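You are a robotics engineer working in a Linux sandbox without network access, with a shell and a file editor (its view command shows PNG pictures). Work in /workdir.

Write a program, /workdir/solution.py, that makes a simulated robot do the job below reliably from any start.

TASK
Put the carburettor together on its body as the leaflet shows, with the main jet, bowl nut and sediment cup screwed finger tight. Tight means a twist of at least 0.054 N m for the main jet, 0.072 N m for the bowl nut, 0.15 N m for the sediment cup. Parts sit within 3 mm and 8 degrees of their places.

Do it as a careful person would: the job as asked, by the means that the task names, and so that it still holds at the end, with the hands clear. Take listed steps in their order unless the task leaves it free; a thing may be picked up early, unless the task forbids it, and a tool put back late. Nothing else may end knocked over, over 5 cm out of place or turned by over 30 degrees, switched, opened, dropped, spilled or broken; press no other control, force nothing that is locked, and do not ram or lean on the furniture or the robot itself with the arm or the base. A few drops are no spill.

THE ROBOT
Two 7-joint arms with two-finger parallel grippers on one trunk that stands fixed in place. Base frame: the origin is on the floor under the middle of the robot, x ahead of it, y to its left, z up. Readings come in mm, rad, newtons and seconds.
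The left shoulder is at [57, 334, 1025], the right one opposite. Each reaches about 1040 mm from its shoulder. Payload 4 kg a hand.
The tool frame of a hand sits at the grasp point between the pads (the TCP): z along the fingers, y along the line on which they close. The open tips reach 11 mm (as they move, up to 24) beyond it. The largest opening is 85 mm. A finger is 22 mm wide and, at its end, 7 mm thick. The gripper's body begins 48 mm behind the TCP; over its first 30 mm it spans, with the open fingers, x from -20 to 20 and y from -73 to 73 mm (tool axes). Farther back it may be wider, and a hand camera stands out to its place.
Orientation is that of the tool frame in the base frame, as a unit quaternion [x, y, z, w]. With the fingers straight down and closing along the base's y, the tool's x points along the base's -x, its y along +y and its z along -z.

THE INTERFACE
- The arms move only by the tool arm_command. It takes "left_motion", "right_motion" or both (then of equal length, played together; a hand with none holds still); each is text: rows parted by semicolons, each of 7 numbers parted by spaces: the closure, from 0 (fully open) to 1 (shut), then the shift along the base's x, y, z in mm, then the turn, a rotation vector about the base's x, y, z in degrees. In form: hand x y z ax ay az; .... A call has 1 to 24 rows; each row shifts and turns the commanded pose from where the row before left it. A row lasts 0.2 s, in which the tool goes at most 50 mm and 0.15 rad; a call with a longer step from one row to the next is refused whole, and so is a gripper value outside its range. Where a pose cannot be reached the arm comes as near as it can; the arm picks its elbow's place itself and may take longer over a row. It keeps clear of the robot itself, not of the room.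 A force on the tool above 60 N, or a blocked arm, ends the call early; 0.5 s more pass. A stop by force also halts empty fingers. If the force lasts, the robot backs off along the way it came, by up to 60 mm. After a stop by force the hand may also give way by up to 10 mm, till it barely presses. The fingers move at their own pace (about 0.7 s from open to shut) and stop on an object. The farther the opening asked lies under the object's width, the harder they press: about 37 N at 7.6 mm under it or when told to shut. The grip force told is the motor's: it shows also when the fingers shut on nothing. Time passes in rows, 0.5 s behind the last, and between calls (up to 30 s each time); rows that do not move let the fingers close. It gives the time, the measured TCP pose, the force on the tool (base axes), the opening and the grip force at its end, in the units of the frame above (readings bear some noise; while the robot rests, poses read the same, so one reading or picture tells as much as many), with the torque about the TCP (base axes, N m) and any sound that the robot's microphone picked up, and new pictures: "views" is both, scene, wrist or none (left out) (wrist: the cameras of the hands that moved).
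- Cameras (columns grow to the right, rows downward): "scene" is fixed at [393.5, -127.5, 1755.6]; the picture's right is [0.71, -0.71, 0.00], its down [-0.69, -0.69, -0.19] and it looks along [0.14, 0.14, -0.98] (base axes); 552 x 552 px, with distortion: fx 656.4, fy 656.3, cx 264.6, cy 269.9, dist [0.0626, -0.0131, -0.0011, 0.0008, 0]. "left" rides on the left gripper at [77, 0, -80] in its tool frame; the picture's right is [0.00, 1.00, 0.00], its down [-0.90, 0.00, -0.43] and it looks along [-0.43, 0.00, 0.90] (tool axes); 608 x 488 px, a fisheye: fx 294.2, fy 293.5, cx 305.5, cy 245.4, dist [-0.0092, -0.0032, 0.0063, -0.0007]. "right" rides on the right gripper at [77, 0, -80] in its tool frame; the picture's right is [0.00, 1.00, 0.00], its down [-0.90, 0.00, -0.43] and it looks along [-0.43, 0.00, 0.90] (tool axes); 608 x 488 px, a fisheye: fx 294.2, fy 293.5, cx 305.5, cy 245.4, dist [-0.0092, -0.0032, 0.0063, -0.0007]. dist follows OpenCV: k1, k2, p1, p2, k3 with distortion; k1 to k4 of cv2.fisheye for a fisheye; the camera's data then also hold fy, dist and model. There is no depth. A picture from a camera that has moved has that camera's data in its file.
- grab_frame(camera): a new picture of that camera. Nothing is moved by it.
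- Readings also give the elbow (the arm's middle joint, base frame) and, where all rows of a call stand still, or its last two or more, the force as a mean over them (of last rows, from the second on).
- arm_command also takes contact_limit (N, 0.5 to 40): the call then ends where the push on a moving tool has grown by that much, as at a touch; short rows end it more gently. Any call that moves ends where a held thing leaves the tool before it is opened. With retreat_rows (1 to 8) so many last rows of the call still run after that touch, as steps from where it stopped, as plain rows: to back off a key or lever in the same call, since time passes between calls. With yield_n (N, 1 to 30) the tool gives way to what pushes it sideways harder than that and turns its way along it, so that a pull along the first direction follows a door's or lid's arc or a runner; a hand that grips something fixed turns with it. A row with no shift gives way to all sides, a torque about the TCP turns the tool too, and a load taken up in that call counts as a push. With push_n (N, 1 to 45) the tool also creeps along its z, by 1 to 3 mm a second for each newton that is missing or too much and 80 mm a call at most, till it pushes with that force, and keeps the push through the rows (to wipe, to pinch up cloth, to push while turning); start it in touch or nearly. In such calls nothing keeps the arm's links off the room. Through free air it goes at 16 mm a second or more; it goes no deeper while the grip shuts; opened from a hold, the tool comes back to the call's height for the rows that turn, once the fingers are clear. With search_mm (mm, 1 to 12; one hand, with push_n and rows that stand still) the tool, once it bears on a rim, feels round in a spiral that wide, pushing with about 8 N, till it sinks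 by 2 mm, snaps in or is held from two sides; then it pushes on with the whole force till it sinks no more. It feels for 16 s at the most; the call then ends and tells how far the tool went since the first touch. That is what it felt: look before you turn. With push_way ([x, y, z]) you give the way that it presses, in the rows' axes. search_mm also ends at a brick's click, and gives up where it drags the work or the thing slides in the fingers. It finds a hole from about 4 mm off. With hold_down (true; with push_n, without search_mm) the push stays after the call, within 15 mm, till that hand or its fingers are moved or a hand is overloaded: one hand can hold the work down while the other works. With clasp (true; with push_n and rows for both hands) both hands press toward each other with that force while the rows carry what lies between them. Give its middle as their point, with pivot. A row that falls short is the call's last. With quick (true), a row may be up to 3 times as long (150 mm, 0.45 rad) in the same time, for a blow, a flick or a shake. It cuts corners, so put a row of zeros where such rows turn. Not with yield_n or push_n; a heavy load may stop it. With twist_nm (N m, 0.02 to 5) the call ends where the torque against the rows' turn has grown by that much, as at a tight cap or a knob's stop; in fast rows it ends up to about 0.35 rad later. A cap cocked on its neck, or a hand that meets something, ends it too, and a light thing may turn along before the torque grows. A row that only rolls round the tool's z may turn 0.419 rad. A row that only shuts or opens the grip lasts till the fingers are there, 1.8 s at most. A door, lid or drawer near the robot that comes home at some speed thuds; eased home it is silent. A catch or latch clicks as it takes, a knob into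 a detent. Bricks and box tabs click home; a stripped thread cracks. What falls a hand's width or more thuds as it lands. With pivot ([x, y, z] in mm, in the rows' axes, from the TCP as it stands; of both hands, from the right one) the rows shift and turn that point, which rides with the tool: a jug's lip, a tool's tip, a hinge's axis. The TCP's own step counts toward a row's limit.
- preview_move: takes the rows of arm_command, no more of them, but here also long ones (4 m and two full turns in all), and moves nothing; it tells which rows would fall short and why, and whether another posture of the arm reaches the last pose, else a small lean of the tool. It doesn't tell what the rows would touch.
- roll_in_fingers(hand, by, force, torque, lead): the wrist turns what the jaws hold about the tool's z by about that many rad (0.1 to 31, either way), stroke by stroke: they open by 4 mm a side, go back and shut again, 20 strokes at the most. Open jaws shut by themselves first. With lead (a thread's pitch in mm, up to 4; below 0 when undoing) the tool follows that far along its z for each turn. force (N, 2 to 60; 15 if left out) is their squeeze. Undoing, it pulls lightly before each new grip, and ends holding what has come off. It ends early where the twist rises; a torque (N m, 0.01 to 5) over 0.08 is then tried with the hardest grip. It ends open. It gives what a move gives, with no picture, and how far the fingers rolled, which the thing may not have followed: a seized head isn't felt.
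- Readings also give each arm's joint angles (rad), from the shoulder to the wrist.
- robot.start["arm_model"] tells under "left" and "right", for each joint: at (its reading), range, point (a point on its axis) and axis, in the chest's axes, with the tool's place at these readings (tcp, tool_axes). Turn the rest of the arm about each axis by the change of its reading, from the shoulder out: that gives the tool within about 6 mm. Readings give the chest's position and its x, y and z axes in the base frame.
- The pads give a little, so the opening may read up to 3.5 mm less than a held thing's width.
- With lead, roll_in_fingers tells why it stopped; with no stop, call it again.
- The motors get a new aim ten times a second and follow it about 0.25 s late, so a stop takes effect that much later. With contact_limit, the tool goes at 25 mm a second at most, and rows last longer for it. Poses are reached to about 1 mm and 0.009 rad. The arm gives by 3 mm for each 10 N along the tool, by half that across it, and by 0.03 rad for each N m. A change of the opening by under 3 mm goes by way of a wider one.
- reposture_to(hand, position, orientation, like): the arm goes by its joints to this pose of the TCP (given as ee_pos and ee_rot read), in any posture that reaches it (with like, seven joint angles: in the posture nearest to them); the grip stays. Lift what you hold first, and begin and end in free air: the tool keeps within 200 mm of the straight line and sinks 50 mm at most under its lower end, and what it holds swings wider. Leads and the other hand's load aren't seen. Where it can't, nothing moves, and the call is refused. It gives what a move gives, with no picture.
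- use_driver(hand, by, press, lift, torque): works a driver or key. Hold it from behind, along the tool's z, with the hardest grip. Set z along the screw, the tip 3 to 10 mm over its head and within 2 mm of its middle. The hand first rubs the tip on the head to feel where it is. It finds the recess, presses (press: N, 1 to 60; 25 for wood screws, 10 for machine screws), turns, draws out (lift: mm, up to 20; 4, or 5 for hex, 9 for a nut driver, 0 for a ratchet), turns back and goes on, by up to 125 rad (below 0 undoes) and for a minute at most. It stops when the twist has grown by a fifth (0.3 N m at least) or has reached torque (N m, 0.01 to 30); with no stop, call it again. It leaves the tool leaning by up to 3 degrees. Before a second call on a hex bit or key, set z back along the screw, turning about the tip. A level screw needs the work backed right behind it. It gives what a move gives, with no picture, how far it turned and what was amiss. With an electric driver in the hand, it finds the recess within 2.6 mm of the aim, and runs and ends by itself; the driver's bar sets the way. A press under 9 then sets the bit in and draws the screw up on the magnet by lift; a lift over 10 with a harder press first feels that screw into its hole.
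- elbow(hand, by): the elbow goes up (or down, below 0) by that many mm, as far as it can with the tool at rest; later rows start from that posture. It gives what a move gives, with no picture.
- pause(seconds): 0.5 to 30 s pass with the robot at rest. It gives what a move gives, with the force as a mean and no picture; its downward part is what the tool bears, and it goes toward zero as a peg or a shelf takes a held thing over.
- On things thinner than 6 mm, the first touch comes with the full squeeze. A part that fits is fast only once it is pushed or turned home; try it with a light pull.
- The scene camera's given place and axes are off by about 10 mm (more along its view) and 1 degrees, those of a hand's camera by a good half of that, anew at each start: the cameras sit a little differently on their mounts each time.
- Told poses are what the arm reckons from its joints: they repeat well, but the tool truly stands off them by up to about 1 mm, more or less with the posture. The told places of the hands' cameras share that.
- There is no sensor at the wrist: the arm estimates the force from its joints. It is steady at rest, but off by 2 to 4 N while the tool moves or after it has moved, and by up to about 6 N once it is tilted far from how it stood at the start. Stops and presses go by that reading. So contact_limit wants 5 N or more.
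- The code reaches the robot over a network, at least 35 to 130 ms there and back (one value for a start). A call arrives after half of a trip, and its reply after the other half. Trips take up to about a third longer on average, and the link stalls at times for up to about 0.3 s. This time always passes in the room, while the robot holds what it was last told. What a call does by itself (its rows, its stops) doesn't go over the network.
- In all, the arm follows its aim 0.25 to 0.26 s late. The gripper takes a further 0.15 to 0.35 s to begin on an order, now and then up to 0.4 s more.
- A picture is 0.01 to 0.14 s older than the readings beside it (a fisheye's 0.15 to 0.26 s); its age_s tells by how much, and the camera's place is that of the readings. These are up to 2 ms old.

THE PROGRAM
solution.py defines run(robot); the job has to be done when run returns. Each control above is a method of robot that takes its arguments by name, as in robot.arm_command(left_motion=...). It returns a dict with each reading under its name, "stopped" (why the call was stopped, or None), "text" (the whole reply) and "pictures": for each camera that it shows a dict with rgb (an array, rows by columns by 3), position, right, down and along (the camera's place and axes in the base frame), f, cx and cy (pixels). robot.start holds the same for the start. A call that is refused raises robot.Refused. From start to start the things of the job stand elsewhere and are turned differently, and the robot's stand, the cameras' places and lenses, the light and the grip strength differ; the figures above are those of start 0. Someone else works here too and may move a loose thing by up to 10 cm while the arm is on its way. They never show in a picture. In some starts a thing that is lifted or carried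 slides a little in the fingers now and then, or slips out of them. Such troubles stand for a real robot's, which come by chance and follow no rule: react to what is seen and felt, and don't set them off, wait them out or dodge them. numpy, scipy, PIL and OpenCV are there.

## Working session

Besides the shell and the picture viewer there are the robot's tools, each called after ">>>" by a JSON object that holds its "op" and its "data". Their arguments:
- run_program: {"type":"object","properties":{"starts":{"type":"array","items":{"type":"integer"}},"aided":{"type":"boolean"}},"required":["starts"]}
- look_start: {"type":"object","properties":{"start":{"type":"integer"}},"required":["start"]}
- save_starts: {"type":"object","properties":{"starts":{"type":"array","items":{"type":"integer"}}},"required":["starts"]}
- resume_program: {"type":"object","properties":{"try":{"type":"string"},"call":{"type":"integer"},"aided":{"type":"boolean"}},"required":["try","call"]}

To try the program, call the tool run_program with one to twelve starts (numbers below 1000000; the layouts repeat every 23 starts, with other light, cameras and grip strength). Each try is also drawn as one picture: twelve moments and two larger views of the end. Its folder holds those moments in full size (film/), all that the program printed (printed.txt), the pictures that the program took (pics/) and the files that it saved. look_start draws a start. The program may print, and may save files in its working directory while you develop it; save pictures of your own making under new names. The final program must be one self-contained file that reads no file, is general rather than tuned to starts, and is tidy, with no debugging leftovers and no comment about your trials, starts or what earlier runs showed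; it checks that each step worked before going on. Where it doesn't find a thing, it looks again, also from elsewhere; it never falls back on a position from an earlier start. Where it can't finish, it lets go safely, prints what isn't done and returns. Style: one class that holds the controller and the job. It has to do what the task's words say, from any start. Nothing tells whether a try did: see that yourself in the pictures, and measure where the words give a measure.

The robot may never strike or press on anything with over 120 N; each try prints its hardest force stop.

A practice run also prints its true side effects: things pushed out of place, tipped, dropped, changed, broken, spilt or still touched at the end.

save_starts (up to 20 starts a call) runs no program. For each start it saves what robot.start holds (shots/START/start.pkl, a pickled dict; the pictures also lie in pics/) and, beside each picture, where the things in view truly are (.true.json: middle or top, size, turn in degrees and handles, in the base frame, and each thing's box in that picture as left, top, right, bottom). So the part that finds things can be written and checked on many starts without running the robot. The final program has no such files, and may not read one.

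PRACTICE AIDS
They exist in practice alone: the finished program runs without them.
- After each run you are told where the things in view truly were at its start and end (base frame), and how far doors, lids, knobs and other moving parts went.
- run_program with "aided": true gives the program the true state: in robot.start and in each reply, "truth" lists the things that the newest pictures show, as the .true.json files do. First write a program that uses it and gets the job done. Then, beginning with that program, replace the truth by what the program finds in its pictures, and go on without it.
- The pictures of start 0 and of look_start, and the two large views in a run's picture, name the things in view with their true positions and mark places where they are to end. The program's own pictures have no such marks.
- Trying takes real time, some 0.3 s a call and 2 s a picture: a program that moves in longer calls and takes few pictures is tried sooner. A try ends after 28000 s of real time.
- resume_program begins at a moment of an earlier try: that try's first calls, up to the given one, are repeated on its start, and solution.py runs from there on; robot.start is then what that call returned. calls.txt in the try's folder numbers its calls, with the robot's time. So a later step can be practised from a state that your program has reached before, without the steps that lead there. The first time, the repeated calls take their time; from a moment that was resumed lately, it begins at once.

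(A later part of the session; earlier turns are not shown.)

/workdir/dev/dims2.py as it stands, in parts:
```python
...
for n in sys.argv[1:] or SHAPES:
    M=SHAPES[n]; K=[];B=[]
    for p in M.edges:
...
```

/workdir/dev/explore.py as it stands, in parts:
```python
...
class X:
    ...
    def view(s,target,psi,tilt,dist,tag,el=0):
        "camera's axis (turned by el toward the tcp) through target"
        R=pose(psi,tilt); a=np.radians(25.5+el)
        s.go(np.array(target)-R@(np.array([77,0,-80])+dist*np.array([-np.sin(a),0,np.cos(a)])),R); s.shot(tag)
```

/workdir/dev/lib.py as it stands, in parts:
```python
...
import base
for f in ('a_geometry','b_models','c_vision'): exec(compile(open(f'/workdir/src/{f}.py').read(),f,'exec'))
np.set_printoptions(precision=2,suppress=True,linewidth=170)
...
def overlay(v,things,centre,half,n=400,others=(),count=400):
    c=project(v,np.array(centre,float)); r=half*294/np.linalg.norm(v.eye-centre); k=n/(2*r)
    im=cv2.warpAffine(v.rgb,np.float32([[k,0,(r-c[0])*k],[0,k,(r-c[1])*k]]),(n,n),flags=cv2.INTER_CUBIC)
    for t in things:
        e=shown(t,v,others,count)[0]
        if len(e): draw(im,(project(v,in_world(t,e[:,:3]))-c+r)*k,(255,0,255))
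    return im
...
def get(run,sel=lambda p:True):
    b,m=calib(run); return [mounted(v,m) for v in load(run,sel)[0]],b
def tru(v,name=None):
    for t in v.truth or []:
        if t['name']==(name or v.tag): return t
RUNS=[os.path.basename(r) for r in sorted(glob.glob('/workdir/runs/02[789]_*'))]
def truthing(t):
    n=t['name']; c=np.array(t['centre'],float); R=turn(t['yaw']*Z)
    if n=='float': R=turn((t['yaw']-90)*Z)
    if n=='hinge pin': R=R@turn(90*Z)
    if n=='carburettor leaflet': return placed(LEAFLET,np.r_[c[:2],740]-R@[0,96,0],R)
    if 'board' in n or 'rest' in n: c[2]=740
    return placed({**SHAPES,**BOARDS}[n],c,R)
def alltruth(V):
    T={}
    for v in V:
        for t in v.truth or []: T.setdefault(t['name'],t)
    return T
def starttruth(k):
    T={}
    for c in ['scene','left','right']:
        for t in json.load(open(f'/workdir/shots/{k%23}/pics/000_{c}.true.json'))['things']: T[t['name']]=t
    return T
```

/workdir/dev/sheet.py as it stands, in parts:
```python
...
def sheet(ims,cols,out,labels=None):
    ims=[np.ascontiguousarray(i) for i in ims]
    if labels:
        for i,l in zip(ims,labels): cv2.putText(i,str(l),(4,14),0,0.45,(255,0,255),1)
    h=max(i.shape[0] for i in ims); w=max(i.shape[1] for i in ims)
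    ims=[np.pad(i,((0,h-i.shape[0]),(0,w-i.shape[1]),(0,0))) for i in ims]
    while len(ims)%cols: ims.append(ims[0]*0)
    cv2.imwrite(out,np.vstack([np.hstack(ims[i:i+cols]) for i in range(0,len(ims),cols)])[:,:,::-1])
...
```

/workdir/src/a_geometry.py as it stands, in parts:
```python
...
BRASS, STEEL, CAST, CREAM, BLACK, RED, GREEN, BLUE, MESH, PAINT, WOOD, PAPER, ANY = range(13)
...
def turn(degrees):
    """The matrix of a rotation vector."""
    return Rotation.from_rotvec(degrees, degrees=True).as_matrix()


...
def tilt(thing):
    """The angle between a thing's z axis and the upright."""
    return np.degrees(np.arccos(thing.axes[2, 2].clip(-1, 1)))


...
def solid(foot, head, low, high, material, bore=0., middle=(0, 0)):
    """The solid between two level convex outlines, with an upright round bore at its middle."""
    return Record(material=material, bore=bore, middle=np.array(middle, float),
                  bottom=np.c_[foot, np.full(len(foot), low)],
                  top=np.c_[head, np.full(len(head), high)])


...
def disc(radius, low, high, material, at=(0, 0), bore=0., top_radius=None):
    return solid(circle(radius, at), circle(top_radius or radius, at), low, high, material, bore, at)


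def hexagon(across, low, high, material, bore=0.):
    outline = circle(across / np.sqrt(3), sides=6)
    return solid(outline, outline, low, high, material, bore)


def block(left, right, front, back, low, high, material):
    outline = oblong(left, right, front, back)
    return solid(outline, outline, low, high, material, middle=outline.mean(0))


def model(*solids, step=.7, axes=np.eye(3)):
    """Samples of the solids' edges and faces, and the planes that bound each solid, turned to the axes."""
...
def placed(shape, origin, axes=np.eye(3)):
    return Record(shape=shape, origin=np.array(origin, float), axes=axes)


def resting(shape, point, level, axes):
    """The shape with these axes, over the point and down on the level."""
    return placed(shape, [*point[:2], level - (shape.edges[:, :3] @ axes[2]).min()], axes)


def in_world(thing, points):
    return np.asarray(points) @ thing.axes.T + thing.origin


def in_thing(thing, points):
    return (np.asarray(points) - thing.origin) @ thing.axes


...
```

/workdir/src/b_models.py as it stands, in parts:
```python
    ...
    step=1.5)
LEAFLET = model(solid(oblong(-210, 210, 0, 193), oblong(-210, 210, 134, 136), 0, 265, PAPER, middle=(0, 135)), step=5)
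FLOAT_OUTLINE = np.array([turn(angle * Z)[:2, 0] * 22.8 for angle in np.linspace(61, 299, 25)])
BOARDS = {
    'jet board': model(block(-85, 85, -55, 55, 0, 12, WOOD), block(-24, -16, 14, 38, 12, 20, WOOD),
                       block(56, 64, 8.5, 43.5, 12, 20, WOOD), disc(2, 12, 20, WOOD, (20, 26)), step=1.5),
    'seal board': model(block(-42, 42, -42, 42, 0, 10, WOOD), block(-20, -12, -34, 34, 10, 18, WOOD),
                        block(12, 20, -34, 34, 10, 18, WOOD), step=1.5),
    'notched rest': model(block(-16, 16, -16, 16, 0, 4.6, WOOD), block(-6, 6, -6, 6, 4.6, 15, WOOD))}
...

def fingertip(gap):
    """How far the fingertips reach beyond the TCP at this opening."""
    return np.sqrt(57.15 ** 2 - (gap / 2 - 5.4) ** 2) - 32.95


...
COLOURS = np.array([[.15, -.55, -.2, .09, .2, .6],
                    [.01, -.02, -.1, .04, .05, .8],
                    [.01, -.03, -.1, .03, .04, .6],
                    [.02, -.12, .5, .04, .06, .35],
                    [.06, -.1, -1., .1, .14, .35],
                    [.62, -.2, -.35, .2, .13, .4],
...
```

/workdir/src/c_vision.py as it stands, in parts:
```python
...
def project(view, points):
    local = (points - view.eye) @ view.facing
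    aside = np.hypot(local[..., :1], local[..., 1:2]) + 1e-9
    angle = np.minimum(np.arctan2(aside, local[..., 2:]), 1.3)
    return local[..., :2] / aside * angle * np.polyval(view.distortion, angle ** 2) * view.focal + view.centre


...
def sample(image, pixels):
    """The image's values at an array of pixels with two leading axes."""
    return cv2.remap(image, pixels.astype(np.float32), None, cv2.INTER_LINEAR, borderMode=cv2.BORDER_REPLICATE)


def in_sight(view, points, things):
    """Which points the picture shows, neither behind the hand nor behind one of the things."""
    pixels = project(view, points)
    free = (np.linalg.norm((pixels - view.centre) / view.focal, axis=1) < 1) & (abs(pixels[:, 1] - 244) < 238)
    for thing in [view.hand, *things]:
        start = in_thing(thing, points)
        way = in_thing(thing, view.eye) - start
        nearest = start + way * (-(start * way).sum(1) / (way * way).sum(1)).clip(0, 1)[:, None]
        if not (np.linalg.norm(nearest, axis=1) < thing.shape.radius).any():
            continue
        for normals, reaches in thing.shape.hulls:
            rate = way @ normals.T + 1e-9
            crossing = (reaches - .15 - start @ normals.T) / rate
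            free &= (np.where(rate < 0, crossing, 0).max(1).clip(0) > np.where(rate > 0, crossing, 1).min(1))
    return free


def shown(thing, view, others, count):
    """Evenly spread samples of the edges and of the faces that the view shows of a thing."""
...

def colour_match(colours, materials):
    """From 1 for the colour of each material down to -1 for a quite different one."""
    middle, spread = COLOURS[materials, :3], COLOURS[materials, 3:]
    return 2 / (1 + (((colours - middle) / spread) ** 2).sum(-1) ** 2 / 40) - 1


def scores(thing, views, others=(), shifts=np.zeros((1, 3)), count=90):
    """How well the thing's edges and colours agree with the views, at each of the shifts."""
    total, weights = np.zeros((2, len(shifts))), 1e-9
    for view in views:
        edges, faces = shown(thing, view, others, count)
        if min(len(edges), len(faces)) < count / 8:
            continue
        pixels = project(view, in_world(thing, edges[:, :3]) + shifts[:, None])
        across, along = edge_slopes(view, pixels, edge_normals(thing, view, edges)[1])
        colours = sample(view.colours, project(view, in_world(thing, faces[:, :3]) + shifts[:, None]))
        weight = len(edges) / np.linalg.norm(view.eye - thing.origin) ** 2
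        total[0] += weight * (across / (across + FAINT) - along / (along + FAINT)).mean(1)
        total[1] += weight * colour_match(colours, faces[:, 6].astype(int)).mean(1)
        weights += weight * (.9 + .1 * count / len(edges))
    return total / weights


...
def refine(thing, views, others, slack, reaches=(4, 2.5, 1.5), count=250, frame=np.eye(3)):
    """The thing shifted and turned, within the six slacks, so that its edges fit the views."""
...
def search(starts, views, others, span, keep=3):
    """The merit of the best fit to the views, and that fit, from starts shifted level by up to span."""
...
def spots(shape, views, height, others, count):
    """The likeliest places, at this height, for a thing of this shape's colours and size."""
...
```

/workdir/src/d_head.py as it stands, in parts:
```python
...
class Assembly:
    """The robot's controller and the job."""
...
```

```bash
cd /workdir; python3 - <<'E'
p='src/b_models.py'; s=open(p).read()
a=s.index('BOARDS = {'); b=s.index('def fingertip')
s=s[:a]+'''# The loose things, the most telling first.
SHAPES = {
    'jet board': model(block(-85, 85, -55, 55, 0, 12, WOOD), block(-24, -16, 14, 38, 12, 20, WOOD),
                       block(56, 64, 8.5, 43.5, 12, 20, WOOD), disc(2, 12, 20, WOOD, (20, 26)), step=1.5),
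    'float bowl': model(disc(29.2, -15, 13.3, BRASS), disc(29.2, 13.3, 14.6, BRASS, bore=3, top_radius=28), step=1),
    'seal board': model(block(-42, 42, -42, 42, 0, 10, WOOD), block(-20, -12, -34, 34, 10, 18, WOOD),
                        block(12, 20, -34, 34, 10, 18, WOOD), step=1.5),
    'notched rest': model(block(-16, 16, -16, 16, 0, 4.6, WOOD), block(-6, 6, -6, 6, 4.6, 13.8, WOOD)),
    'float': model(solid(FLOAT_OUTLINE, FLOAT_OUTLINE, -7.8, 7.8, CREAM, bore=7.7),
                   block(11, 23.2, -4.8, 4.8, 1.3, 2.2, STEEL), step=1),
    'bowl seal': model(disc(29.6, -.4, .4, BLACK, bore=26.7), step=1),
    'cup seal': model(disc(13.5, -.8, 1, GREEN, bore=9.9)),
    'fibre washer': model(disc(7.8, -.6, 1, RED, bore=3.1)),
    'hinge pin': model(disc(1.4, -13, 13, STEEL), axes=turn(90 * X)),
    'sediment cup': model(disc(12.9, -16.5, 7, CAST), disc(12.9, 7, 9, CAST, top_radius=11.8),
                          hexagon(15.4, 9, 16.5, CAST)),
    'main jet': model(disc(2.6, -14, -9, BRASS), hexagon(11.7, -9, 1, BRASS), disc(2.3, 1, 13.8, BRASS)),
    'fuel strainer': model(disc(5.9, -11, -9.8, BLUE, bore=3.5), disc(5.9, -9.8, -1.1, MESH), disc(5.9, -1.1, .8, BLUE),
                           disc(5.9, .8, 8.6, MESH), disc(5.9, 8.6, 11, BLUE)),
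    'bowl nut': model(hexagon(14, -5.5, 5.5, STEEL, bore=2.7)),
    'emulsion tube': model(disc(2.9, -9.6, 9.2, BRASS), disc(2.9, 9.2, 10, BRASS, top_radius=2.1)),
    'float needle': model(disc(1.1, -10, -8, RED, top_radius=2.7), disc(2.7, -8, 9.7, STEEL))}
# The turn about z after which a thing that is not round looks the same again.
PERIODS = {'jet board': 360, 'seal board': 180, 'notched rest': 90, 'float': 360, 'hinge pin': 180,
           'sediment cup': 60, 'main jet': 60, 'bowl nut': 60}
MAY_TOPPLE = 'sediment cup', 'main jet', 'fuel strainer', 'bowl nut', 'emulsion tube', 'float needle'
# The thin parts are laid out on holders, where they are looked for first.
HOLDERS = {'bowl seal': ('seal board', (0, 0, 19)), 'cup seal': ('jet board', (60, 26, 21)),
           'fibre washer': ('jet board', (-20, 26, 21)), 'hinge pin': ('notched rest', (0, 0, 15))}


'''+s[b:]
s=s.replace("LEAFLET = model(","PLATE = model(block(-59.3, 94.3, -44.3, 47.3, 0, 6, PAINT), step=4)\nLEAFLET = model(")
open(p,'w').write(s)
p='dev/lib.py'; s=open(p).read()
s=s.replace("{**SHAPES,**BOARDS}[n]","SHAPES[n]")
s=s.replace("for f in ('a_geometry','b_models','c_vision'): exec(compile(open(f'/workdir/src/{f}.py').read(),f,'exec'))",
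"exec(compile(''.join(open(f).read() for f in sorted(glob.glob('/workdir/src/[a-g]_*.py'))),'/tmp/all.py','exec'))\nopen('/tmp/all.py','w').write(''.join(open(f).read() for f in sorted(glob.glob('/workdir/src/[a-g]_*.py'))))")
open(p,'w').write(s)
E
cat > src/f_finding.py <<'E'

    # ---- finding things ----

    def others(self, name):
        return [thing for key, thing in self.things.items() if key not in (name, self.held)]

    def on_table(self, point):
        x, y, _ = in_thing(self.things['body'], point)
        return TABLE_SIDES[0] < x < TABLE_SIDES[1] and TABLE_SIDES[2] < y < TABLE_SIDES[3]

    def levels(self, name, point, reach):
        """The heights of the table and of what else could bear the thing near the point."""
        heights = [self.table]
        for other in self.others(name) if name in PARTS else ():
            faces = other.shape.faces
            faces = faces[(faces[:, 3:6] @ other.axes[2] > .95) & (faces[:, 6] != ANY)]
            tops = in_world(other, faces[:, :3])
            near = np.linalg.norm(tops[:, :2] - point[:2], axis=1) < reach
            for height in np.unique(tops[near, 2].round(1)):
                if faces[near & (abs(tops[:, 2] - height) < .5), 7].sum() > 50:
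                    heights.append(height)
        return heights

    def fit(self, name, point, views, span):
        """The merit of the best fit of the thing near the point, in any way it can rest, and that fit."""
        shape, others = SHAPES[name], self.others(name)
        attitudes = [turn(spin * Z) for spin in range(0, PERIODS.get(name, 15), 15)]
        if name in MAY_TOPPLE:
            attitudes += [turn(180 * X) @ axes for axes in attitudes]
            attitudes += [turn(way * Z) @ turn(fall * Y) for way in range(0, 360, 24) for fall in (45, 90)]
        starts = [resting(shape, point, level, axes) for axes in attitudes
                  for level in self.levels(name, point, min(shape.radius, 20) + span / 2)]
        views = sorted(views, key=lambda view: np.linalg.norm(view.eye - point)
                       + 500 * (not in_sight(view, point[None] + 10 * Z, others)[0]))
        return search(starts, views[:3], others, span)
E
cat > src/g_job.py <<'E'
PARTS=list(SHAPES); [PARTS.remove(n) for n in ('jet board','seal board','notched rest')]
TABLE_SIDES=(-475,510,-220,270)
E
cd dev; cat > t2.py <<'E'
from lib import *
for run in RUNS[int(sys.argv[1])::2]:
    V,b=get(run,lambda p:p['tag'] in('body','survey')); T={**starttruth(int(run.split('start')[1])),**alltruth(V)}; t0=time.time()
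    s=Assembly.__new__(Assembly); s.things={'body':b,'leaflet':truthing(T['carburettor leaflet'])}; s.held=None; s.table=b.origin[2]; print(run)
    for n,sh in SHAPES.items():
        t0=time.time()
        P=[p for p in spots(sh,V,s.table+10,s.others(n),16) if s.on_table(p)][:10]
        if n in HOLDERS: P=[in_world(s.things[HOLDERS[n][0]],HOLDERS[n][1])]+P[:3]
        F=[s.fit(n,p,V,max(12,.4*sh.radius)) for p in P]
        d=np.array([np.linalg.norm((f.origin-T[n]['centre'])[:2]) for _,f in F]); M=np.array([m for m,_ in F]); i=M.argmax()
        ok=d<4; f=F[i][1]
        print('  %-14s rank %s true %.2f false %.2f | best d %.1f dz %.1f tilt %.0f/%d %.0fs'%(n,np.flatnonzero(ok)[:1],M[ok].max(initial=-1),M[d>15].max(initial=-1),d[i],f.origin[2]-T[n]['centre'][2],tilt(f),T[n]['tilt'],time.time()-t0),'' if ok[i] else '<<<<')
        s.things[n]=f
E
export OMP_NUM_THREADS=1; (python3 t2.py 0 > /tmp/o0.txt 2>&1 &  python3 t2.py 1 > /tmp/o1.txt 2>&1; wait); cat /tmp/o0.txt /tmp/o1.txt
```

```text
027_start1
  jet board      rank [0] true 0.70 false 0.17 | best d 0.6 dz -9.9 tilt 0/0 2s 
  float bowl     rank [1] true 0.71 false 0.47 | best d 0.9 dz -0.0 tilt 0/0 1s 
  seal board     rank [0] true 0.59 false 0.01 | best d 0.8 dz -9.0 tilt 0/0 1s 
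  notched rest   rank [0] true 0.57 false 0.27 | best d 0.8 dz -7.0 tilt 0/0 1s 
  float          rank [3] true 0.63 false 0.20 | best d 0.6 dz -0.2 tilt 0/0 6s 
  bowl seal      rank [0] true 0.64 false 0.10 | best d 0.6 dz -0.4 tilt 0/0 1s 
  cup seal       rank [0] true 0.65 false -1.00 | best d 0.8 dz -0.1 tilt 0/0 0s 
  fibre washer   rank [0] true 0.64 false 0.05 | best d 0.3 dz -0.1 tilt 0/0 1s 
  hinge pin      rank [0] true 0.40 false 0.42 | best d 229.1 dz -13.6 tilt 0/15 4s <<<<
  sediment cup   rank [0] true 0.61 false 0.29 | best d 0.2 dz 0.5 tilt 0/0 11s 
  main jet       rank [5] true 0.32 false 0.31 | best d 0.3 dz 0.1 tilt 0/0 13s 
  fuel strainer  rank [0] true 0.41 false 0.28 | best d 1.0 dz 0.1 tilt 0/0 10s 
  bowl nut       rank [0] true 0.48 false 0.34 | best d 0.5 dz 0.6 tilt 0/0 11s 
  emulsion tube  rank [3] true 0.50 false 0.40 | best d 0.1 dz -0.3 tilt 0/0 14s 
  float needle   rank [1] true 0.44 false 0.41 | best d 0.2 dz -0.0 tilt 0/0 10s 
028_start0
  jet board      rank [1] true 0.62 false 0.08 | best d 1.0 dz -10.8 tilt 0/0 2s 
  float bowl     rank [1] true 0.67 false 0.45 | best d 0.2 dz -0.8 tilt 0/0 1s 
  seal board     rank [0] true 0.58 false -0.03 | best d 0.5 dz -9.6 tilt 0/0 1s 
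  notched rest   rank [1] true 0.54 false 0.29 | best d 0.3 dz -7.8 tilt 0/0 1s 
  float          rank [] true -1.00 false 0.15 | best d 518.2 dz -0.9 tilt 0/0 7s <<<<
  bowl seal      rank [0] true 0.66 false 0.20 | best d 0.5 dz -1.0 tilt 0/0 1s 
  cup seal       rank [0] true 0.64 false -1.00 | best d 0.4 dz -1.0 tilt 0/0 0s 
  fibre washer   rank [0] true 0.62 false 0.20 | best d 0.7 dz -1.2 tilt 0/0 1s 
  hinge pin      rank [] true -1.00 false 0.50 | best d 132.6 dz -14.3 tilt 0/15 2s <<<<
  sediment cup   rank [] true -1.00 false 0.36 | best d 444.6 dz -0.2 tilt 0/0 11s <<<<
  main jet       rank [0] true 0.43 false 0.30 | best d 0.9 dz -0.7 tilt 0/0 12s 
  fuel strainer  rank [0] true 0.31 false 0.33 | best d 127.5 dz 4.3 tilt 180/90 11s <<<<
  bowl nut       rank [8] true 0.41 false 0.37 | best d 0.5 dz -0.2 tilt 180/0 9s 
  emulsion tube  rank [8] true 0.44 false 0.43 | best d 0.6 dz -0.7 tilt 180/0 12s 
  float needle   rank [0] true 0.45 false 0.37 | best d 0.8 dz -0.8 tilt 0/0 9s 
028_start15
  jet board      rank [0] true 0.65 false 0.22 | best d 0.7 dz -10.2 tilt 0/0 1s 
  float bowl     rank [2] true 0.67 false 0.46 | best d 0.6 dz -0.4 tilt 0/0 0s 
  seal board     rank [0] true 0.61 false -0.04 | best d 0.1 dz -9.3 tilt 0/0 1s 
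  notched rest   rank [0] true 0.54 false 0.25 | best d 0.6 dz -7.3 tilt 0/0 1s 
  float          rank [1] true 0.62 false 0.18 | best d 0.5 dz -0.3 tilt 0/0 5s 
  bowl seal      rank [0] true 0.65 false 0.13 | best d 0.2 dz -0.7 tilt 0/0 1s 
  cup seal       rank [0] true 0.65 false -1.00 | best d 1.0 dz -0.4 tilt 0/0 0s 
  fibre washer   rank [0] true 0.61 false 0.11 | best d 0.8 dz -0.6 tilt 0/0 1s 
  hinge pin      rank [] true -1.00 false 0.39 | best d 14.2 dz -0.1 tilt 0/15 2s <<<<
  sediment cup   rank [0] true 0.63 false 0.30 | best d 0.3 dz 0.2 tilt 0/0 10s 
  main jet       rank [] true -1.00 false 0.31 | best d 242.0 dz -0.6 tilt 89/107 12s <<<<
  fuel strainer  rank [0] true 0.47 false 0.28 | best d 1.1 dz -0.3 tilt 0/0 10s 
  bowl nut       rank [1] true 0.48 false 0.36 | best d 0.8 dz 0.1 tilt 0/0 10s 
  emulsion tube  rank [2] true 0.46 false 0.42 | best d 0.5 dz -0.3 tilt 180/0 12s 
  float needle   rank [0] true 0.44 false 0.39 | best d 0.8 dz -0.3 tilt 0/0 9s 
028_start20
  jet board      rank [0] true 0.65 false 0.40 | best d 0.9 dz -9.8 tilt 0/0 2s 
  float bowl     rank [0] true 0.56 false 0.45 | best d 0.5 dz 0.0 tilt 0/0 0s 
  seal board     rank [0] true 0.58 false -0.02 | best d 0.3 dz -8.9 tilt 0/0 1s 
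  notched rest   rank [0] true 0.57 false 0.26 | best d 1.1 dz -6.9 tilt 0/0 1s 
  float          rank [0] true 0.58 false 0.16 | best d 1.1 dz -0.1 tilt 0/0 5s 
  bowl seal      rank [0] true 0.52 false 0.04 | best d 0.3 dz -0.4 tilt 0/0 1s 
  cup seal       rank [0] true 0.64 false -1.00 | best d 0.8 dz -0.1 tilt 0/0 0s 
  fibre washer   rank [0] true 0.59 false 0.18 | best d 0.3 dz -0.1 tilt 0/0 1s 
  hinge pin      rank [0] true 0.30 false 0.68 | best d 184.5 dz -13.5 tilt 0/15 4s <<<<
  sediment cup   rank [2] true 0.62 false 0.28 | best d 0.9 dz 0.5 tilt 0/0 10s 
  main jet       rank [0] true 0.39 false 0.32 | best d 1.1 dz 0.1 tilt 0/0 12s 
  fuel strainer  rank [0] true 0.40 false 0.31 | best d 1.0 dz 0.1 tilt 0/0 10s 
  bowl nut       rank [] true -1.00 false 0.36 | best d 248.9 dz -11.0 tilt 90/0 9s <<<<
  emulsion tube  rank [5] true 0.43 false 0.50 | best d 250.3 dz -5.2 tilt 96/0 11s <<<<
  float needle   rank [3] true 0.45 false 0.41 | best d 0.5 dz 0.2 tilt 0/0 11s 
027_start8
  jet board      rank [0] true 0.59 false 0.11 | best d 0.3 dz -8.9 tilt 0/0 2s 
  float bowl     rank [2] true 0.60 false 0.49 | best d 2.1 dz 1.0 tilt 0/0 1s 
  seal board     rank [0] true 0.64 false -0.06 | best d 1.4 dz -8.1 tilt 0/0 1s 
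  notched rest   rank [0] true 0.49 false 0.38 | best d 1.4 dz -6.0 tilt 0/0 1s 
  float          rank [0] true 0.63 false 0.17 | best d 0.7 dz 0.9 tilt 0/0 5s 
  bowl seal      rank [0] true 0.61 false 0.21 | best d 1.4 dz 0.4 tilt 0/0 1s 
  cup seal       rank [] true -1.00 false 0.00 | best d 125.4 dz -19.0 tilt 0/0 0s <<<<
  fibre washer   rank [] true -1.00 false 0.04 | best d 649.1 dz -19.3 tilt 0/0 0s <<<<
  hinge pin      rank [] true -1.00 false 0.38 | best d 118.9 dz -12.4 tilt 0/15 5s <<<<
  sediment cup   rank [0] true 0.51 false 0.28 | best d 1.2 dz 1.7 tilt 0/0 12s 
  main jet       rank [2] true 0.38 false 0.31 | best d 0.4 dz 1.2 tilt 0/0 14s 
  fuel strainer  rank [0] true 0.40 false 0.27 | best d 0.8 dz 1.2 tilt 0/0 11s 
  bowl nut       rank [0] true 0.39 false 0.40 | best d 415.6 dz 2.5 tilt 91/0 9s <<<<
  emulsion tube  rank [4] true 0.29 false 0.39 | best d 237.9 dz -6.8 tilt 92/0 13s <<<<
  float needle   rank [2] true 0.45 false 0.37 | best d 0.9 dz 1.2 tilt 0/0 9s 
028_start11
  jet board      rank [0] true 0.68 false 0.16 | best d 0.2 dz -10.3 tilt 0/0 2s 
  float bowl     rank [1] true 0.51 false 0.48 | best d 0.5 dz -0.4 tilt 0/0 0s 
  seal board     rank [0] true 0.63 false -0.01 | best d 1.1 dz -9.2 tilt 0/0 1s 
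  notched rest   rank [0] true 0.59 false -0.12 | best d 0.5 dz -7.3 tilt 0/0 1s 
  float          rank [1] true 0.52 false 0.20 | best d 0.8 dz -0.5 tilt 0/0 5s 
  bowl seal      rank [0] true 0.66 false 0.10 | best d 1.1 dz -0.5 tilt 0/0 1s 
  cup seal       rank [0] true 0.66 false -1.00 | best d 1.0 dz -0.5 tilt 0/0 0s 
  fibre washer   rank [0] true 0.61 false 0.17 | best d 1.3 dz -0.7 tilt 0/0 1s 
  hinge pin      rank [0] true 0.40 false 0.44 | best d 168.2 dz -13.9 tilt 0/15 4s <<<<
  sediment cup   rank [0] true 0.57 false 0.31 | best d 0.6 dz 0.1 tilt 0/0 10s 
  main jet       rank [1] true 0.40 false 0.28 | best d 0.8 dz -0.3 tilt 0/0 9s 
  fuel strainer  rank [0] true 0.39 false 0.33 | best d 1.0 dz -0.3 tilt 180/0 11s 
  bowl nut       rank [0] true 0.53 false 0.36 | best d 0.5 dz 0.0 tilt 0/0 10s 
  emulsion tube  rank [2] true 0.46 false 0.49 | best d 65.5 dz 2.4 tilt 96/90 11s <<<<
  float needle   rank [1] true 0.39 false 0.39 | best d 275.9 dz -1.5 tilt 55/0 11s <<<<
028_start16
  jet board      rank [0] true 0.66 false 0.13 | best d 0.3 dz -10.3 tilt 0/0 2s 
  float bowl     rank [1] true 0.49 false 0.44 | best d 0.5 dz -0.3 tilt 0/0 0s 
  seal board     rank [0] true 0.62 false -0.05 | best d 0.5 dz -9.2 tilt 0/0 1s 
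  notched rest   rank [0] true 0.53 false 0.24 | best d 0.2 dz -7.1 tilt 0/0 1s 
  float          rank [0] true 0.45 false 0.21 | best d 0.8 dz -0.5 tilt 0/0 5s 
  bowl seal      rank [0] true 0.61 false 0.10 | best d 0.4 dz -0.7 tilt 0/0 1s 
  cup seal       rank [0] true 0.65 false -1.00 | best d 0.2 dz -0.6 tilt 0/0 0s 
  fibre washer   rank [0] true 0.58 false -0.01 | best d 0.4 dz -0.7 tilt 0/0 0s 
  hinge pin      rank [] true -1.00 false 0.49 | best d 245.7 dz -13.9 tilt 0/15 3s <<<<
  sediment cup   rank [0] true 0.56 false 0.32 | best d 0.7 dz 0.3 tilt 0/0 10s 
  main jet       rank [1] true 0.36 false 0.27 | best d 0.8 dz -0.3 tilt 0/0 12s 
  fuel strainer  rank [5] true 0.37 false 0.29 | best d 0.5 dz -0.3 tilt 0/0 11s 
  bowl nut       rank [0] true 0.48 false 0.37 | best d 0.2 dz -0.6 tilt 88/90 8s 
  emulsion tube  rank [4] true 0.43 false 0.49 | best d 194.9 dz 1.7 tilt 92/0 12s <<<<
  float needle   rank [1] true 0.48 false 0.37 | best d 0.2 dz -0.4 tilt 0/0 10s 
028_start9
  jet board      rank [0] true 0.68 false 0.12 | best d 0.6 dz -10.6 tilt 0/0 1s 
  float bowl     rank [2] true 0.68 false 0.44 | best d 0.8 dz -0.6 tilt 0/0 1s 
  seal board     rank [0] true 0.53 false -0.05 | best d 0.5 dz -9.5 tilt 0/0 1s 
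  notched rest   rank [2] true 0.49 false 0.24 | best d 0.7 dz -7.5 tilt 0/0 1s 
  float          rank [0] true 0.48 false 0.13 | best d 0.6 dz -0.6 tilt 0/0 6s 
  bowl seal      rank [0] true 0.61 false 0.07 | best d 0.5 dz -0.9 tilt 0/0 1s 
  cup seal       rank [0] true 0.64 false -1.00 | best d 0.6 dz -1.0 tilt 0/0 0s 
  fibre washer   rank [0] true 0.61 false 0.06 | best d 0.9 dz -1.0 tilt 0/0 1s 
  hinge pin      rank [] true -1.00 false 0.56 | best d 329.8 dz -14.1 tilt 0/15 3s <<<<
  sediment cup   rank [0] true 0.51 false 0.29 | best d 0.9 dz 0.1 tilt 0/0 9s 
  main jet       rank [0] true 0.38 false 0.32 | best d 0.8 dz -0.5 tilt 0/0 13s 
  fuel strainer  rank [1] true 0.39 false 0.29 | best d 1.0 dz -0.5 tilt 0/0 11s 
  bowl nut       rank [0] true 0.50 false 0.36 | best d 0.3 dz 0.1 tilt 0/0 10s 
  emulsion tube  rank [2] true 0.33 false 0.39 | best d 241.9 dz -3.8 tilt 103/39 11s <<<<
  float needle   rank [1] true 0.38 false 0.39 | best d 236.5 dz -2.5 tilt 89/90 12s <<<<
```

```bash
cd /workdir/dev; cat > t2.py <<'E'
from lib import *
ims=[];lab=[]
for run in ['028_start11','028_start9','028_start20','028_start15']:
    V,b=get(run,lambda p:p['tag'] in('body','survey')); T={**starttruth(int(run.split('start')[1])),**alltruth(V)}; t0=time.time()
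    s=Assembly.__new__(Assembly); s.things={'body':b,'leaflet':truthing(T['carburettor leaflet'])}; s.held=None; s.table=b.origin[2]; print(run)
    for n in list(SHAPES)[:10]: s.things[n]=truthing(T[n])
    for n in ['main jet','bowl nut','emulsion tube','float needle']:
        sh=SHAPES[n]
        P=[p for p in spots(sh,V,s.table+10,s.others(n),16) if s.on_table(p)][:8]
        F=[s.fit(n,p,V,12) for p in P]+[s.fit(n,np.array(T[n]['centre'],float),V,12)]
        d=np.array([np.linalg.norm((f.origin-T[n]['centre'])[:2]) for _,f in F]); M=np.array([m for m,_ in F])
        for i in [(M-9*(d<15)).argmax(),-1]:
            f=F[i][1]; v=min(V,key=lambda v:np.linalg.norm(v.eye-f.origin)+500*(not in_sight(v,f.origin[None]+10*Z,s.others(n))[0]))
            ims.append(overlay(v,[f],f.origin,28,190,s.others(n),30)); lab.append('%s %s %.2f'%(n[-6:],'T' if i<0 else 'F',M[i]))
        s.things[n]=F[-1][1]
sheet(ims,8,'/workdir/v/a.png',lab)
E
python3 t2.py
```

```text
028_start11
028_start9
028_start20
028_start15
```

View /workdir/v/a.png

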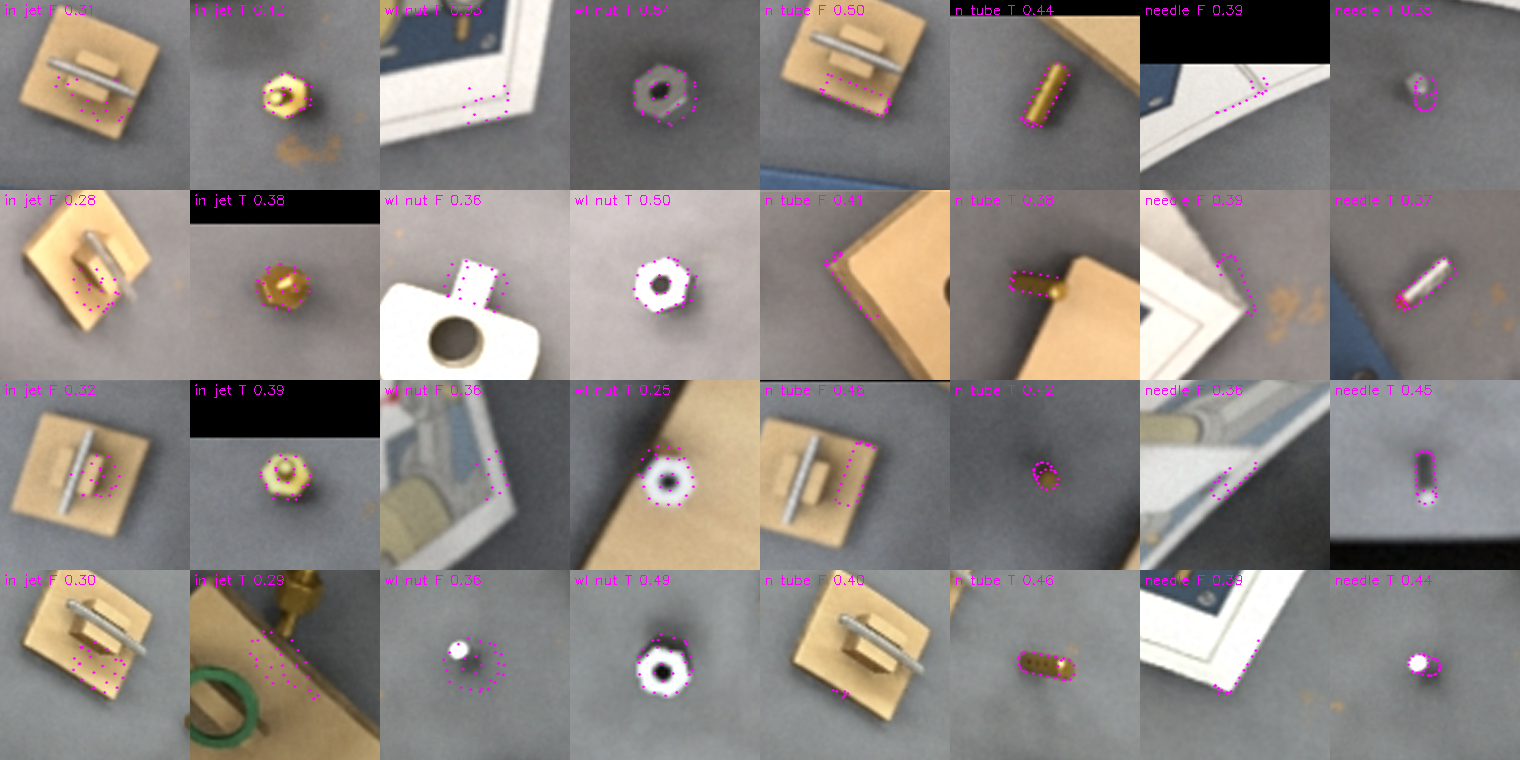

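```bash
cd /workdir; python3 - <<'E'
p='src/c_vision.py'; s=open(p).read()
s=s.replace('''def colour_match(colours, materials):
    """From 1 for the colour of each material down to -1 for a quite different one."""
    middle, spread = COLOURS[materials, :3], COLOURS[materials, 3:]
    return 2 / (1 + (((colours - middle) / spread) ** 2).sum(-1) ** 2 / 40) - 1
''','''def colour_match(colours, materials):
    """From 1 for the colour of each material down to -1 for a quite different one."""
    def likeness(known):
        return 1 / (1 + (((colours - known[..., :3]) / known[..., 3:]) ** 2).sum(-1) ** 2 / 40)
    return 2 * likeness(COLOURS[materials]) * (1 - .7 * likeness(COLOURS[WOOD]) * (materials == BRASS)) - 1


def cleared(view, things):
    """The view without the edges that these things account for."""
    known = np.zeros(view.slopes.shape[:2], np.uint8)
    for thing in things:
        pixels = project(view, in_world(thing, shown(thing, view, things, 900)[0][:, :3])).round().astype(int)
        known[pixels[:, 1], pixels[:, 0]] = 1
    known = cv2.dilate(known, cv2.getStructuringElement(cv2.MORPH_ELLIPSE, (7, 7)))
    return Record(**{**vars(view), 'slopes': view.slopes * (1 - known[..., None])})
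''')
s=s.replace('''        start = in_thing(thing, points)
        way = in_thing(thing, view.eye) - start
        nearest = start + way * (-(start * way).sum(1) / (way * way).sum(1)).clip(0, 1)[:, None]
        if not (np.linalg.norm(nearest, axis=1) < thing.shape.radius).any():
            continue
        for normals, reaches in thing.shape.hulls:
            rate = way @ normals.T + 1e-9
            crossing = (reaches - .15 - start @ normals.T) / rate
            free &= (np.where(rate < 0, crossing, 0).max(1).clip(0) > np.where(rate > 0, crossing, 1).min(1))
    return free
''','''        start = in_thing(thing, points)
        way = in_thing(thing, view.eye) - start
        nearest = start + way * (-(start * way).sum(1) / (way * way).sum(1)).clip(0, 1)[:, None]
        near = free & ((nearest * nearest).sum(1) < thing.shape.radius ** 2)
        start, way = start[near], way[near]
        for normals, reaches in thing.shape.hulls if len(way) else ():
            rate = way @ normals.T + 1e-9
            crossing = (reaches - .15 - start @ normals.T) / rate
            free[near] &= np.where(rate < 0, crossing, 0).max(1).clip(0) > np.where(rate > 0, crossing, 1).min(1)
    return free
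''')
s=s.replace("free = (np.linalg.norm((pixels - view.centre) / view.focal, axis=1) < 1) & (abs(pixels[:, 1] - 244) < 238)","free = (np.linalg.norm((pixels - view.centre) / view.focal, axis=1) < 1) & (abs(pixels - MIDDLE) < MIDDLE - 6).all(1)")
s=s.replace("weights += weight * (.9 + .1 * count / len(edges))","weights += weight * (.85 + .15 * count / len(edges))")
open(p,'w').write(s)
p='src/b_models.py'; s=open(p).read()
s+="MIDDLE = np.array([304, 244])\n"
s=s.replace("disc(2, 12, 20, WOOD, (20, 26)), step=1.5)","disc(2, 12, 20, WOOD, (20, 26)),\n                       *[disc(3.5, 11.9, 12, ANY, (x, -26)) for x in (-60, -20, 20, 60)], step=1.5)") if 0 else s
open(p,'w').write(s)
p='src/f_finding.py'; s=open(p).read()
s=s.replace("return search(starts, views[:3], others, span)","return search(starts, [cleared(view, others) for view in views[:3]], others, span)")
open(p,'w').write(s)
E
cd dev; cat > t2.py <<'E'
from lib import *
ims=[];lab=[]
for run in RUNS[int(sys.argv[1])::2]:
    V,b=get(run,lambda p:p['tag'] in('body','survey')); T={**starttruth(int(run.split('start')[1])),**alltruth(V)}; t0=time.time()
    s=Assembly.__new__(Assembly); s.things={'body':b}; s.held=None; s.table=b.origin[2]; print(run)
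    L=truthing(T['carburettor leaflet']); s.things['leaflet']=refine(L,V,[b],[5,5,.2,0,0,2],(8,4,2))
    for n,sh in SHAPES.items():
        t0=time.time(); O=s.others(n)
        if n in HOLDERS:
            h=s.things[HOLDERS[n][0]]; F=[search([placed(sh,in_world(h,HOLDERS[n][1]),h.axes@turn(a*Z)) for a in (0,90)],V,O,6)]
        else:
            P=[p for p in spots(sh,[cleared(v,O) for v in V],s.table+10,O,16) if s.on_table(p)][:8]
            F=[s.fit(n,p,V,max(12,.4*sh.radius)) for p in P]
        d=np.array([np.linalg.norm((f.origin-T[n]['centre'])[:2]) for _,f in F]); M=np.array([m for m,_ in F]); i=M.argmax()
        ok=d<4; f=F[i][1]
        if not ok[i] or M[i]-M[d>15].max(initial=-1)<.15 or M[i]<.3: print('  %-14s rank %s true %.2f false %.2f | best d %.1f dz %.1f tilt %.0f/%d %.0fs'%(n,np.flatnonzero(ok)[:1],M[ok].max(initial=-1),M[d>15].max(initial=-1),d[i],f.origin[2]-T[n]['centre'][2],tilt(f),T[n]['tilt'],time.time()-t0),'' if ok[i] else '<<<<')
        if M[d>15].max(initial=-1)>.27:
            j=(M-9*(d<15)).argmax(); g=F[j][1]; v=min(V,key=lambda v:np.linalg.norm(v.eye-g.origin)+500*(not in_sight(v,g.origin[None]+10*Z,O)[0]))
            ims.append(overlay(v,[g],g.origin,max(28,1.3*sh.radius),190,O,30)); lab.append('%s %s %.2f'%(run[9:],n[-6:],M[j]))
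        if ok[i]: s.things[n]=f
sheet(ims,8,'/workdir/v/a%s.png'%sys.argv[1],lab)
E
export OMP_NUM_THREADS=1; (python3 t2.py 0 > /tmp/o0.txt 2>&1 &  python3 t2.py 1 > /tmp/o1.txt 2>&1; wait); cat /tmp/o0.txt /tmp/o1.txt; python3 -c "
import cv2,numpy as np
cv2.imwrite('/workdir/v/a.png',np.vstack([cv2.imread('/workdir/v/a%d.png'%i) for i in (0,1)]))"
```

```text
027_start1
  main jet       rank [1] true 0.26 false 0.15 | best d 0.3 dz 0.1 tilt 0/0 3s 
  float needle   rank [1] true 0.44 false 0.31 | best d 0.2 dz -0.0 tilt 0/0 12s 
028_start0
  float          rank [] true -1.00 false 0.15 | best d 518.2 dz -0.9 tilt 0/0 3s <<<<
  hinge pin      rank [0] true 0.30 false -1.00 | best d 0.7 dz -0.6 tilt 0/15 0s 
  fuel strainer  rank [0] true 0.27 false 0.19 | best d 1.1 dz -0.5 tilt 86/90 10s 
  float needle   rank [0] true 0.45 false 0.34 | best d 0.9 dz -0.8 tilt 0/0 11s 
028_start15
  hinge pin      rank [0] true 0.21 false -1.00 | best d 1.5 dz -0.4 tilt 0/15 0s 
  main jet       rank [0] true 0.25 false 0.05 | best d 0.7 dz -0.4 tilt 100/107 3s 
  bowl nut       rank [1] true 0.48 false 0.36 | best d 0.8 dz 0.1 tilt 0/0 10s 
  float needle   rank [0] true 0.44 false 0.32 | best d 0.8 dz -0.3 tilt 0/0 11s 
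028_start20
  hinge pin      rank [0] true 0.19 false -1.00 | best d 1.4 dz 0.1 tilt 0/15 0s 
  bowl nut       rank [] true -1.00 false 0.35 | best d 169.2 dz -8.4 tilt 44/0 10s <<<<
  float needle   rank [1] true 0.45 false 0.34 | best d 0.5 dz 0.2 tilt 0/0 10s 
027_start8
  cup seal       rank [] true -1.00 false -0.07 | best d 134.3 dz 1.0 tilt 0/0 0s <<<<
  fibre washer   rank [] true -1.00 false -0.04 | best d 62.6 dz 1.0 tilt 0/0 0s <<<<
  hinge pin      rank [0] true 0.23 false -1.00 | best d 2.0 dz 0.9 tilt 0/15 0s 
  main jet       rank [0] true 0.28 false 0.04 | best d 0.4 dz 1.2 tilt 0/0 5s 
  fuel strainer  rank [0] true 0.39 false 0.24 | best d 0.8 dz 1.2 tilt 0/0 9s 
  bowl nut       rank [0] true 0.38 false 0.34 | best d 2.6 dz 1.7 tilt 0/0 10s 
  emulsion tube  rank [0] true 0.21 false -1.00 | best d 1.3 dz 0.8 tilt 0/0 3s 
  float needle   rank [0] true 0.45 false 0.38 | best d 0.9 dz 1.2 tilt 0/0 11s 
028_start11
  hinge pin      rank [0] true 0.28 false -1.00 | best d 1.0 dz -0.1 tilt 0/15 1s 
  fuel strainer  rank [0] true 0.39 false 0.25 | best d 1.0 dz -0.3 tilt 180/0 11s 
  float needle   rank [0] true 0.39 false 0.33 | best d 0.6 dz -0.5 tilt 0/0 13s 
028_start16
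  hinge pin      rank [0] true 0.25 false -1.00 | best d 0.9 dz -0.0 tilt 0/15 0s 
  main jet       rank [0] true 0.29 false 0.07 | best d 0.8 dz -0.3 tilt 0/0 3s 
  fuel strainer  rank [1] true 0.36 false 0.24 | best d 0.5 dz -0.3 tilt 0/0 9s 
  bowl nut       rank [0] true 0.48 false 0.39 | best d 0.4 dz -0.8 tilt 89/90 10s 
  float needle   rank [0] true 0.48 false 0.33 | best d 0.2 dz -0.4 tilt 0/0 11s 
028_start9
  hinge pin      rank [0] true 0.15 false -1.00 | best d 0.8 dz -0.7 tilt 0/15 0s 
  fuel strainer  rank [1] true 0.38 false 0.23 | best d 1.0 dz -0.5 tilt 0/0 10s 
  emulsion tube  rank [0] true 0.29 false -1.00 | best d 3.4 dz -7.5 tilt 97/39 3s 
  float needle   rank [0] true 0.37 false 0.32 | best d 1.1 dz 0.4 tilt 91/90 12s 
```

View /workdir/v/a.png

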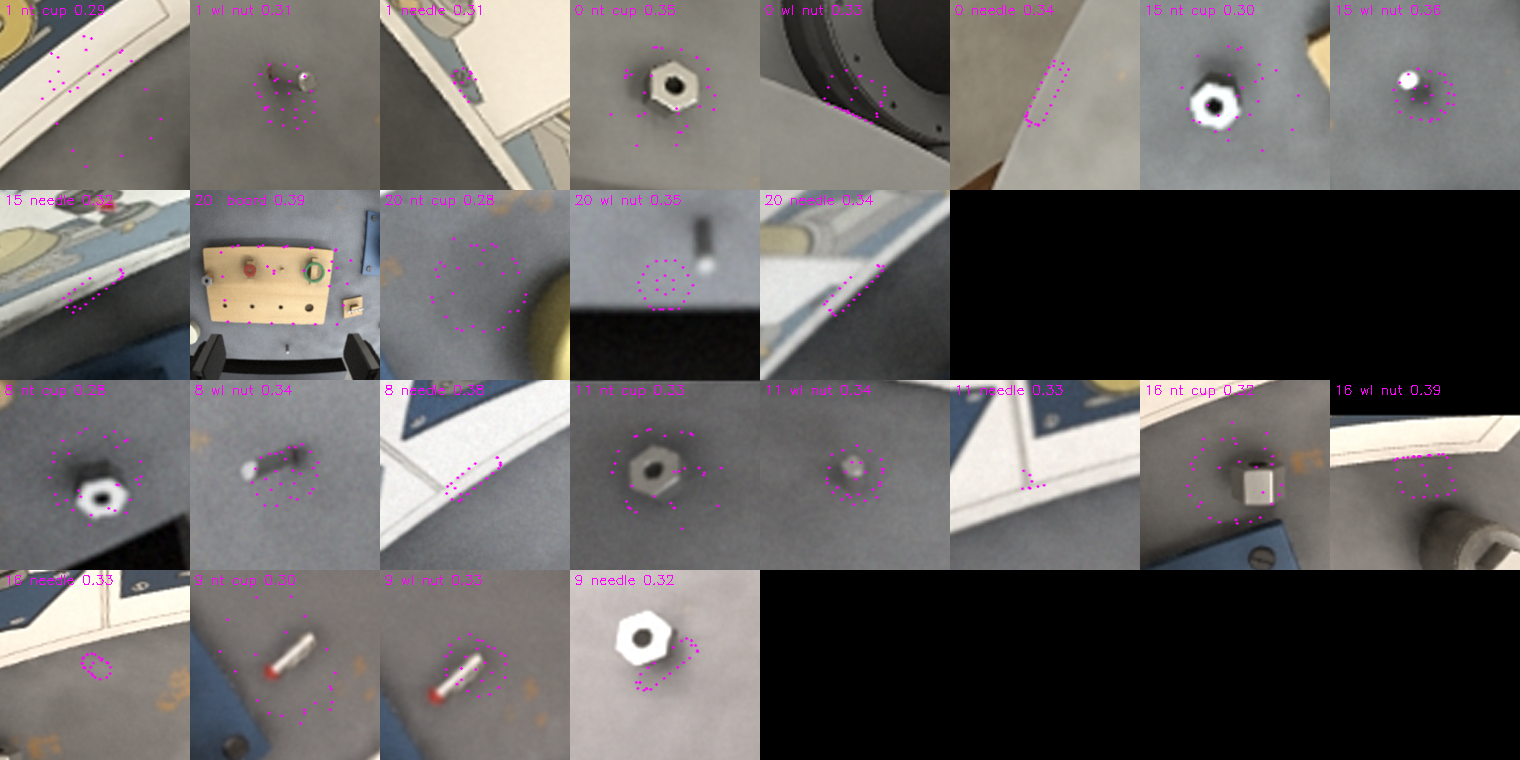

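```bash
cd /workdir/dev; cat > t3.py <<'E'
from lib import *
ims=[];lab=[]
def ortho(v,t,z,half,n):
    a=(np.arange(n)-n/2+.5)/n*2*half
    G=np.stack(np.broadcast_arrays(a[None,:],-a[:,None],z+0.),-1); return sample(v.rgb,project(v,in_world(t,G)))
for run,n in [('028_start20','bowl nut'),('028_start9','emulsion tube'),('028_start15','main jet'),('027_start8','main jet'),('028_start0','fuel strainer'),('028_start11','emulsion tube')]:
    V,b=get(run,lambda p:p['tag']==n)
    for v in V:
        t=tru(v); ims.append(overlay(v,[],t['centre'],30,300)); lab.append('%s %s z%s'%(run[9:],t['tilt'],t['foot_top_z']))
for run in '028_start9','028_start11':
    V,b=get(run,lambda p:p['tag'] in('fibre washer','cup seal')); T=alltruth(V); t=refine(truthing(T['jet board']),V,[],[3,3,.2,0,0,2]); ims.append(ortho(V[0],t,12,100,300)); lab.append('')
sheet(ims,5,'/workdir/v/a.png',lab)
im=ims[-1].astype(float).mean(2); n,l,st,c=cv2.connectedComponentsWithStats((im<np.median(im[170:210,60:240])*.7).astype(np.uint8)); print([( ((c[i]-149.5)*[1,-1]*2/3).round(1), np.sqrt(st[i,4]/np.pi)*2/3) for i in range(n) if 10<st[i,4]<300])
E
python3 t3.py
```

```text
[(array([62.8, 86.3]), np.float64(1.7236276486088036)), (array([19.8, 25.5]), np.float64(2.5231325220201604)), (array([ 59.9, -28.3]), np.float64(6.237350530849259)), (array([-60.3, -28.2]), np.float64(3.627231537816412)), (array([-20.1, -28.1]), np.float64(3.385137501286538)), (array([ 19.8, -28.3]), np.float64(3.055665229491694)), (array([ 41.8, -63.7]), np.float64(4.742773305109)), (array([-35. , -73.7]), np.float64(1.5957691216057306)), (array([-38.2, -78.6]), np.float64(1.6394969197886449))]
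```

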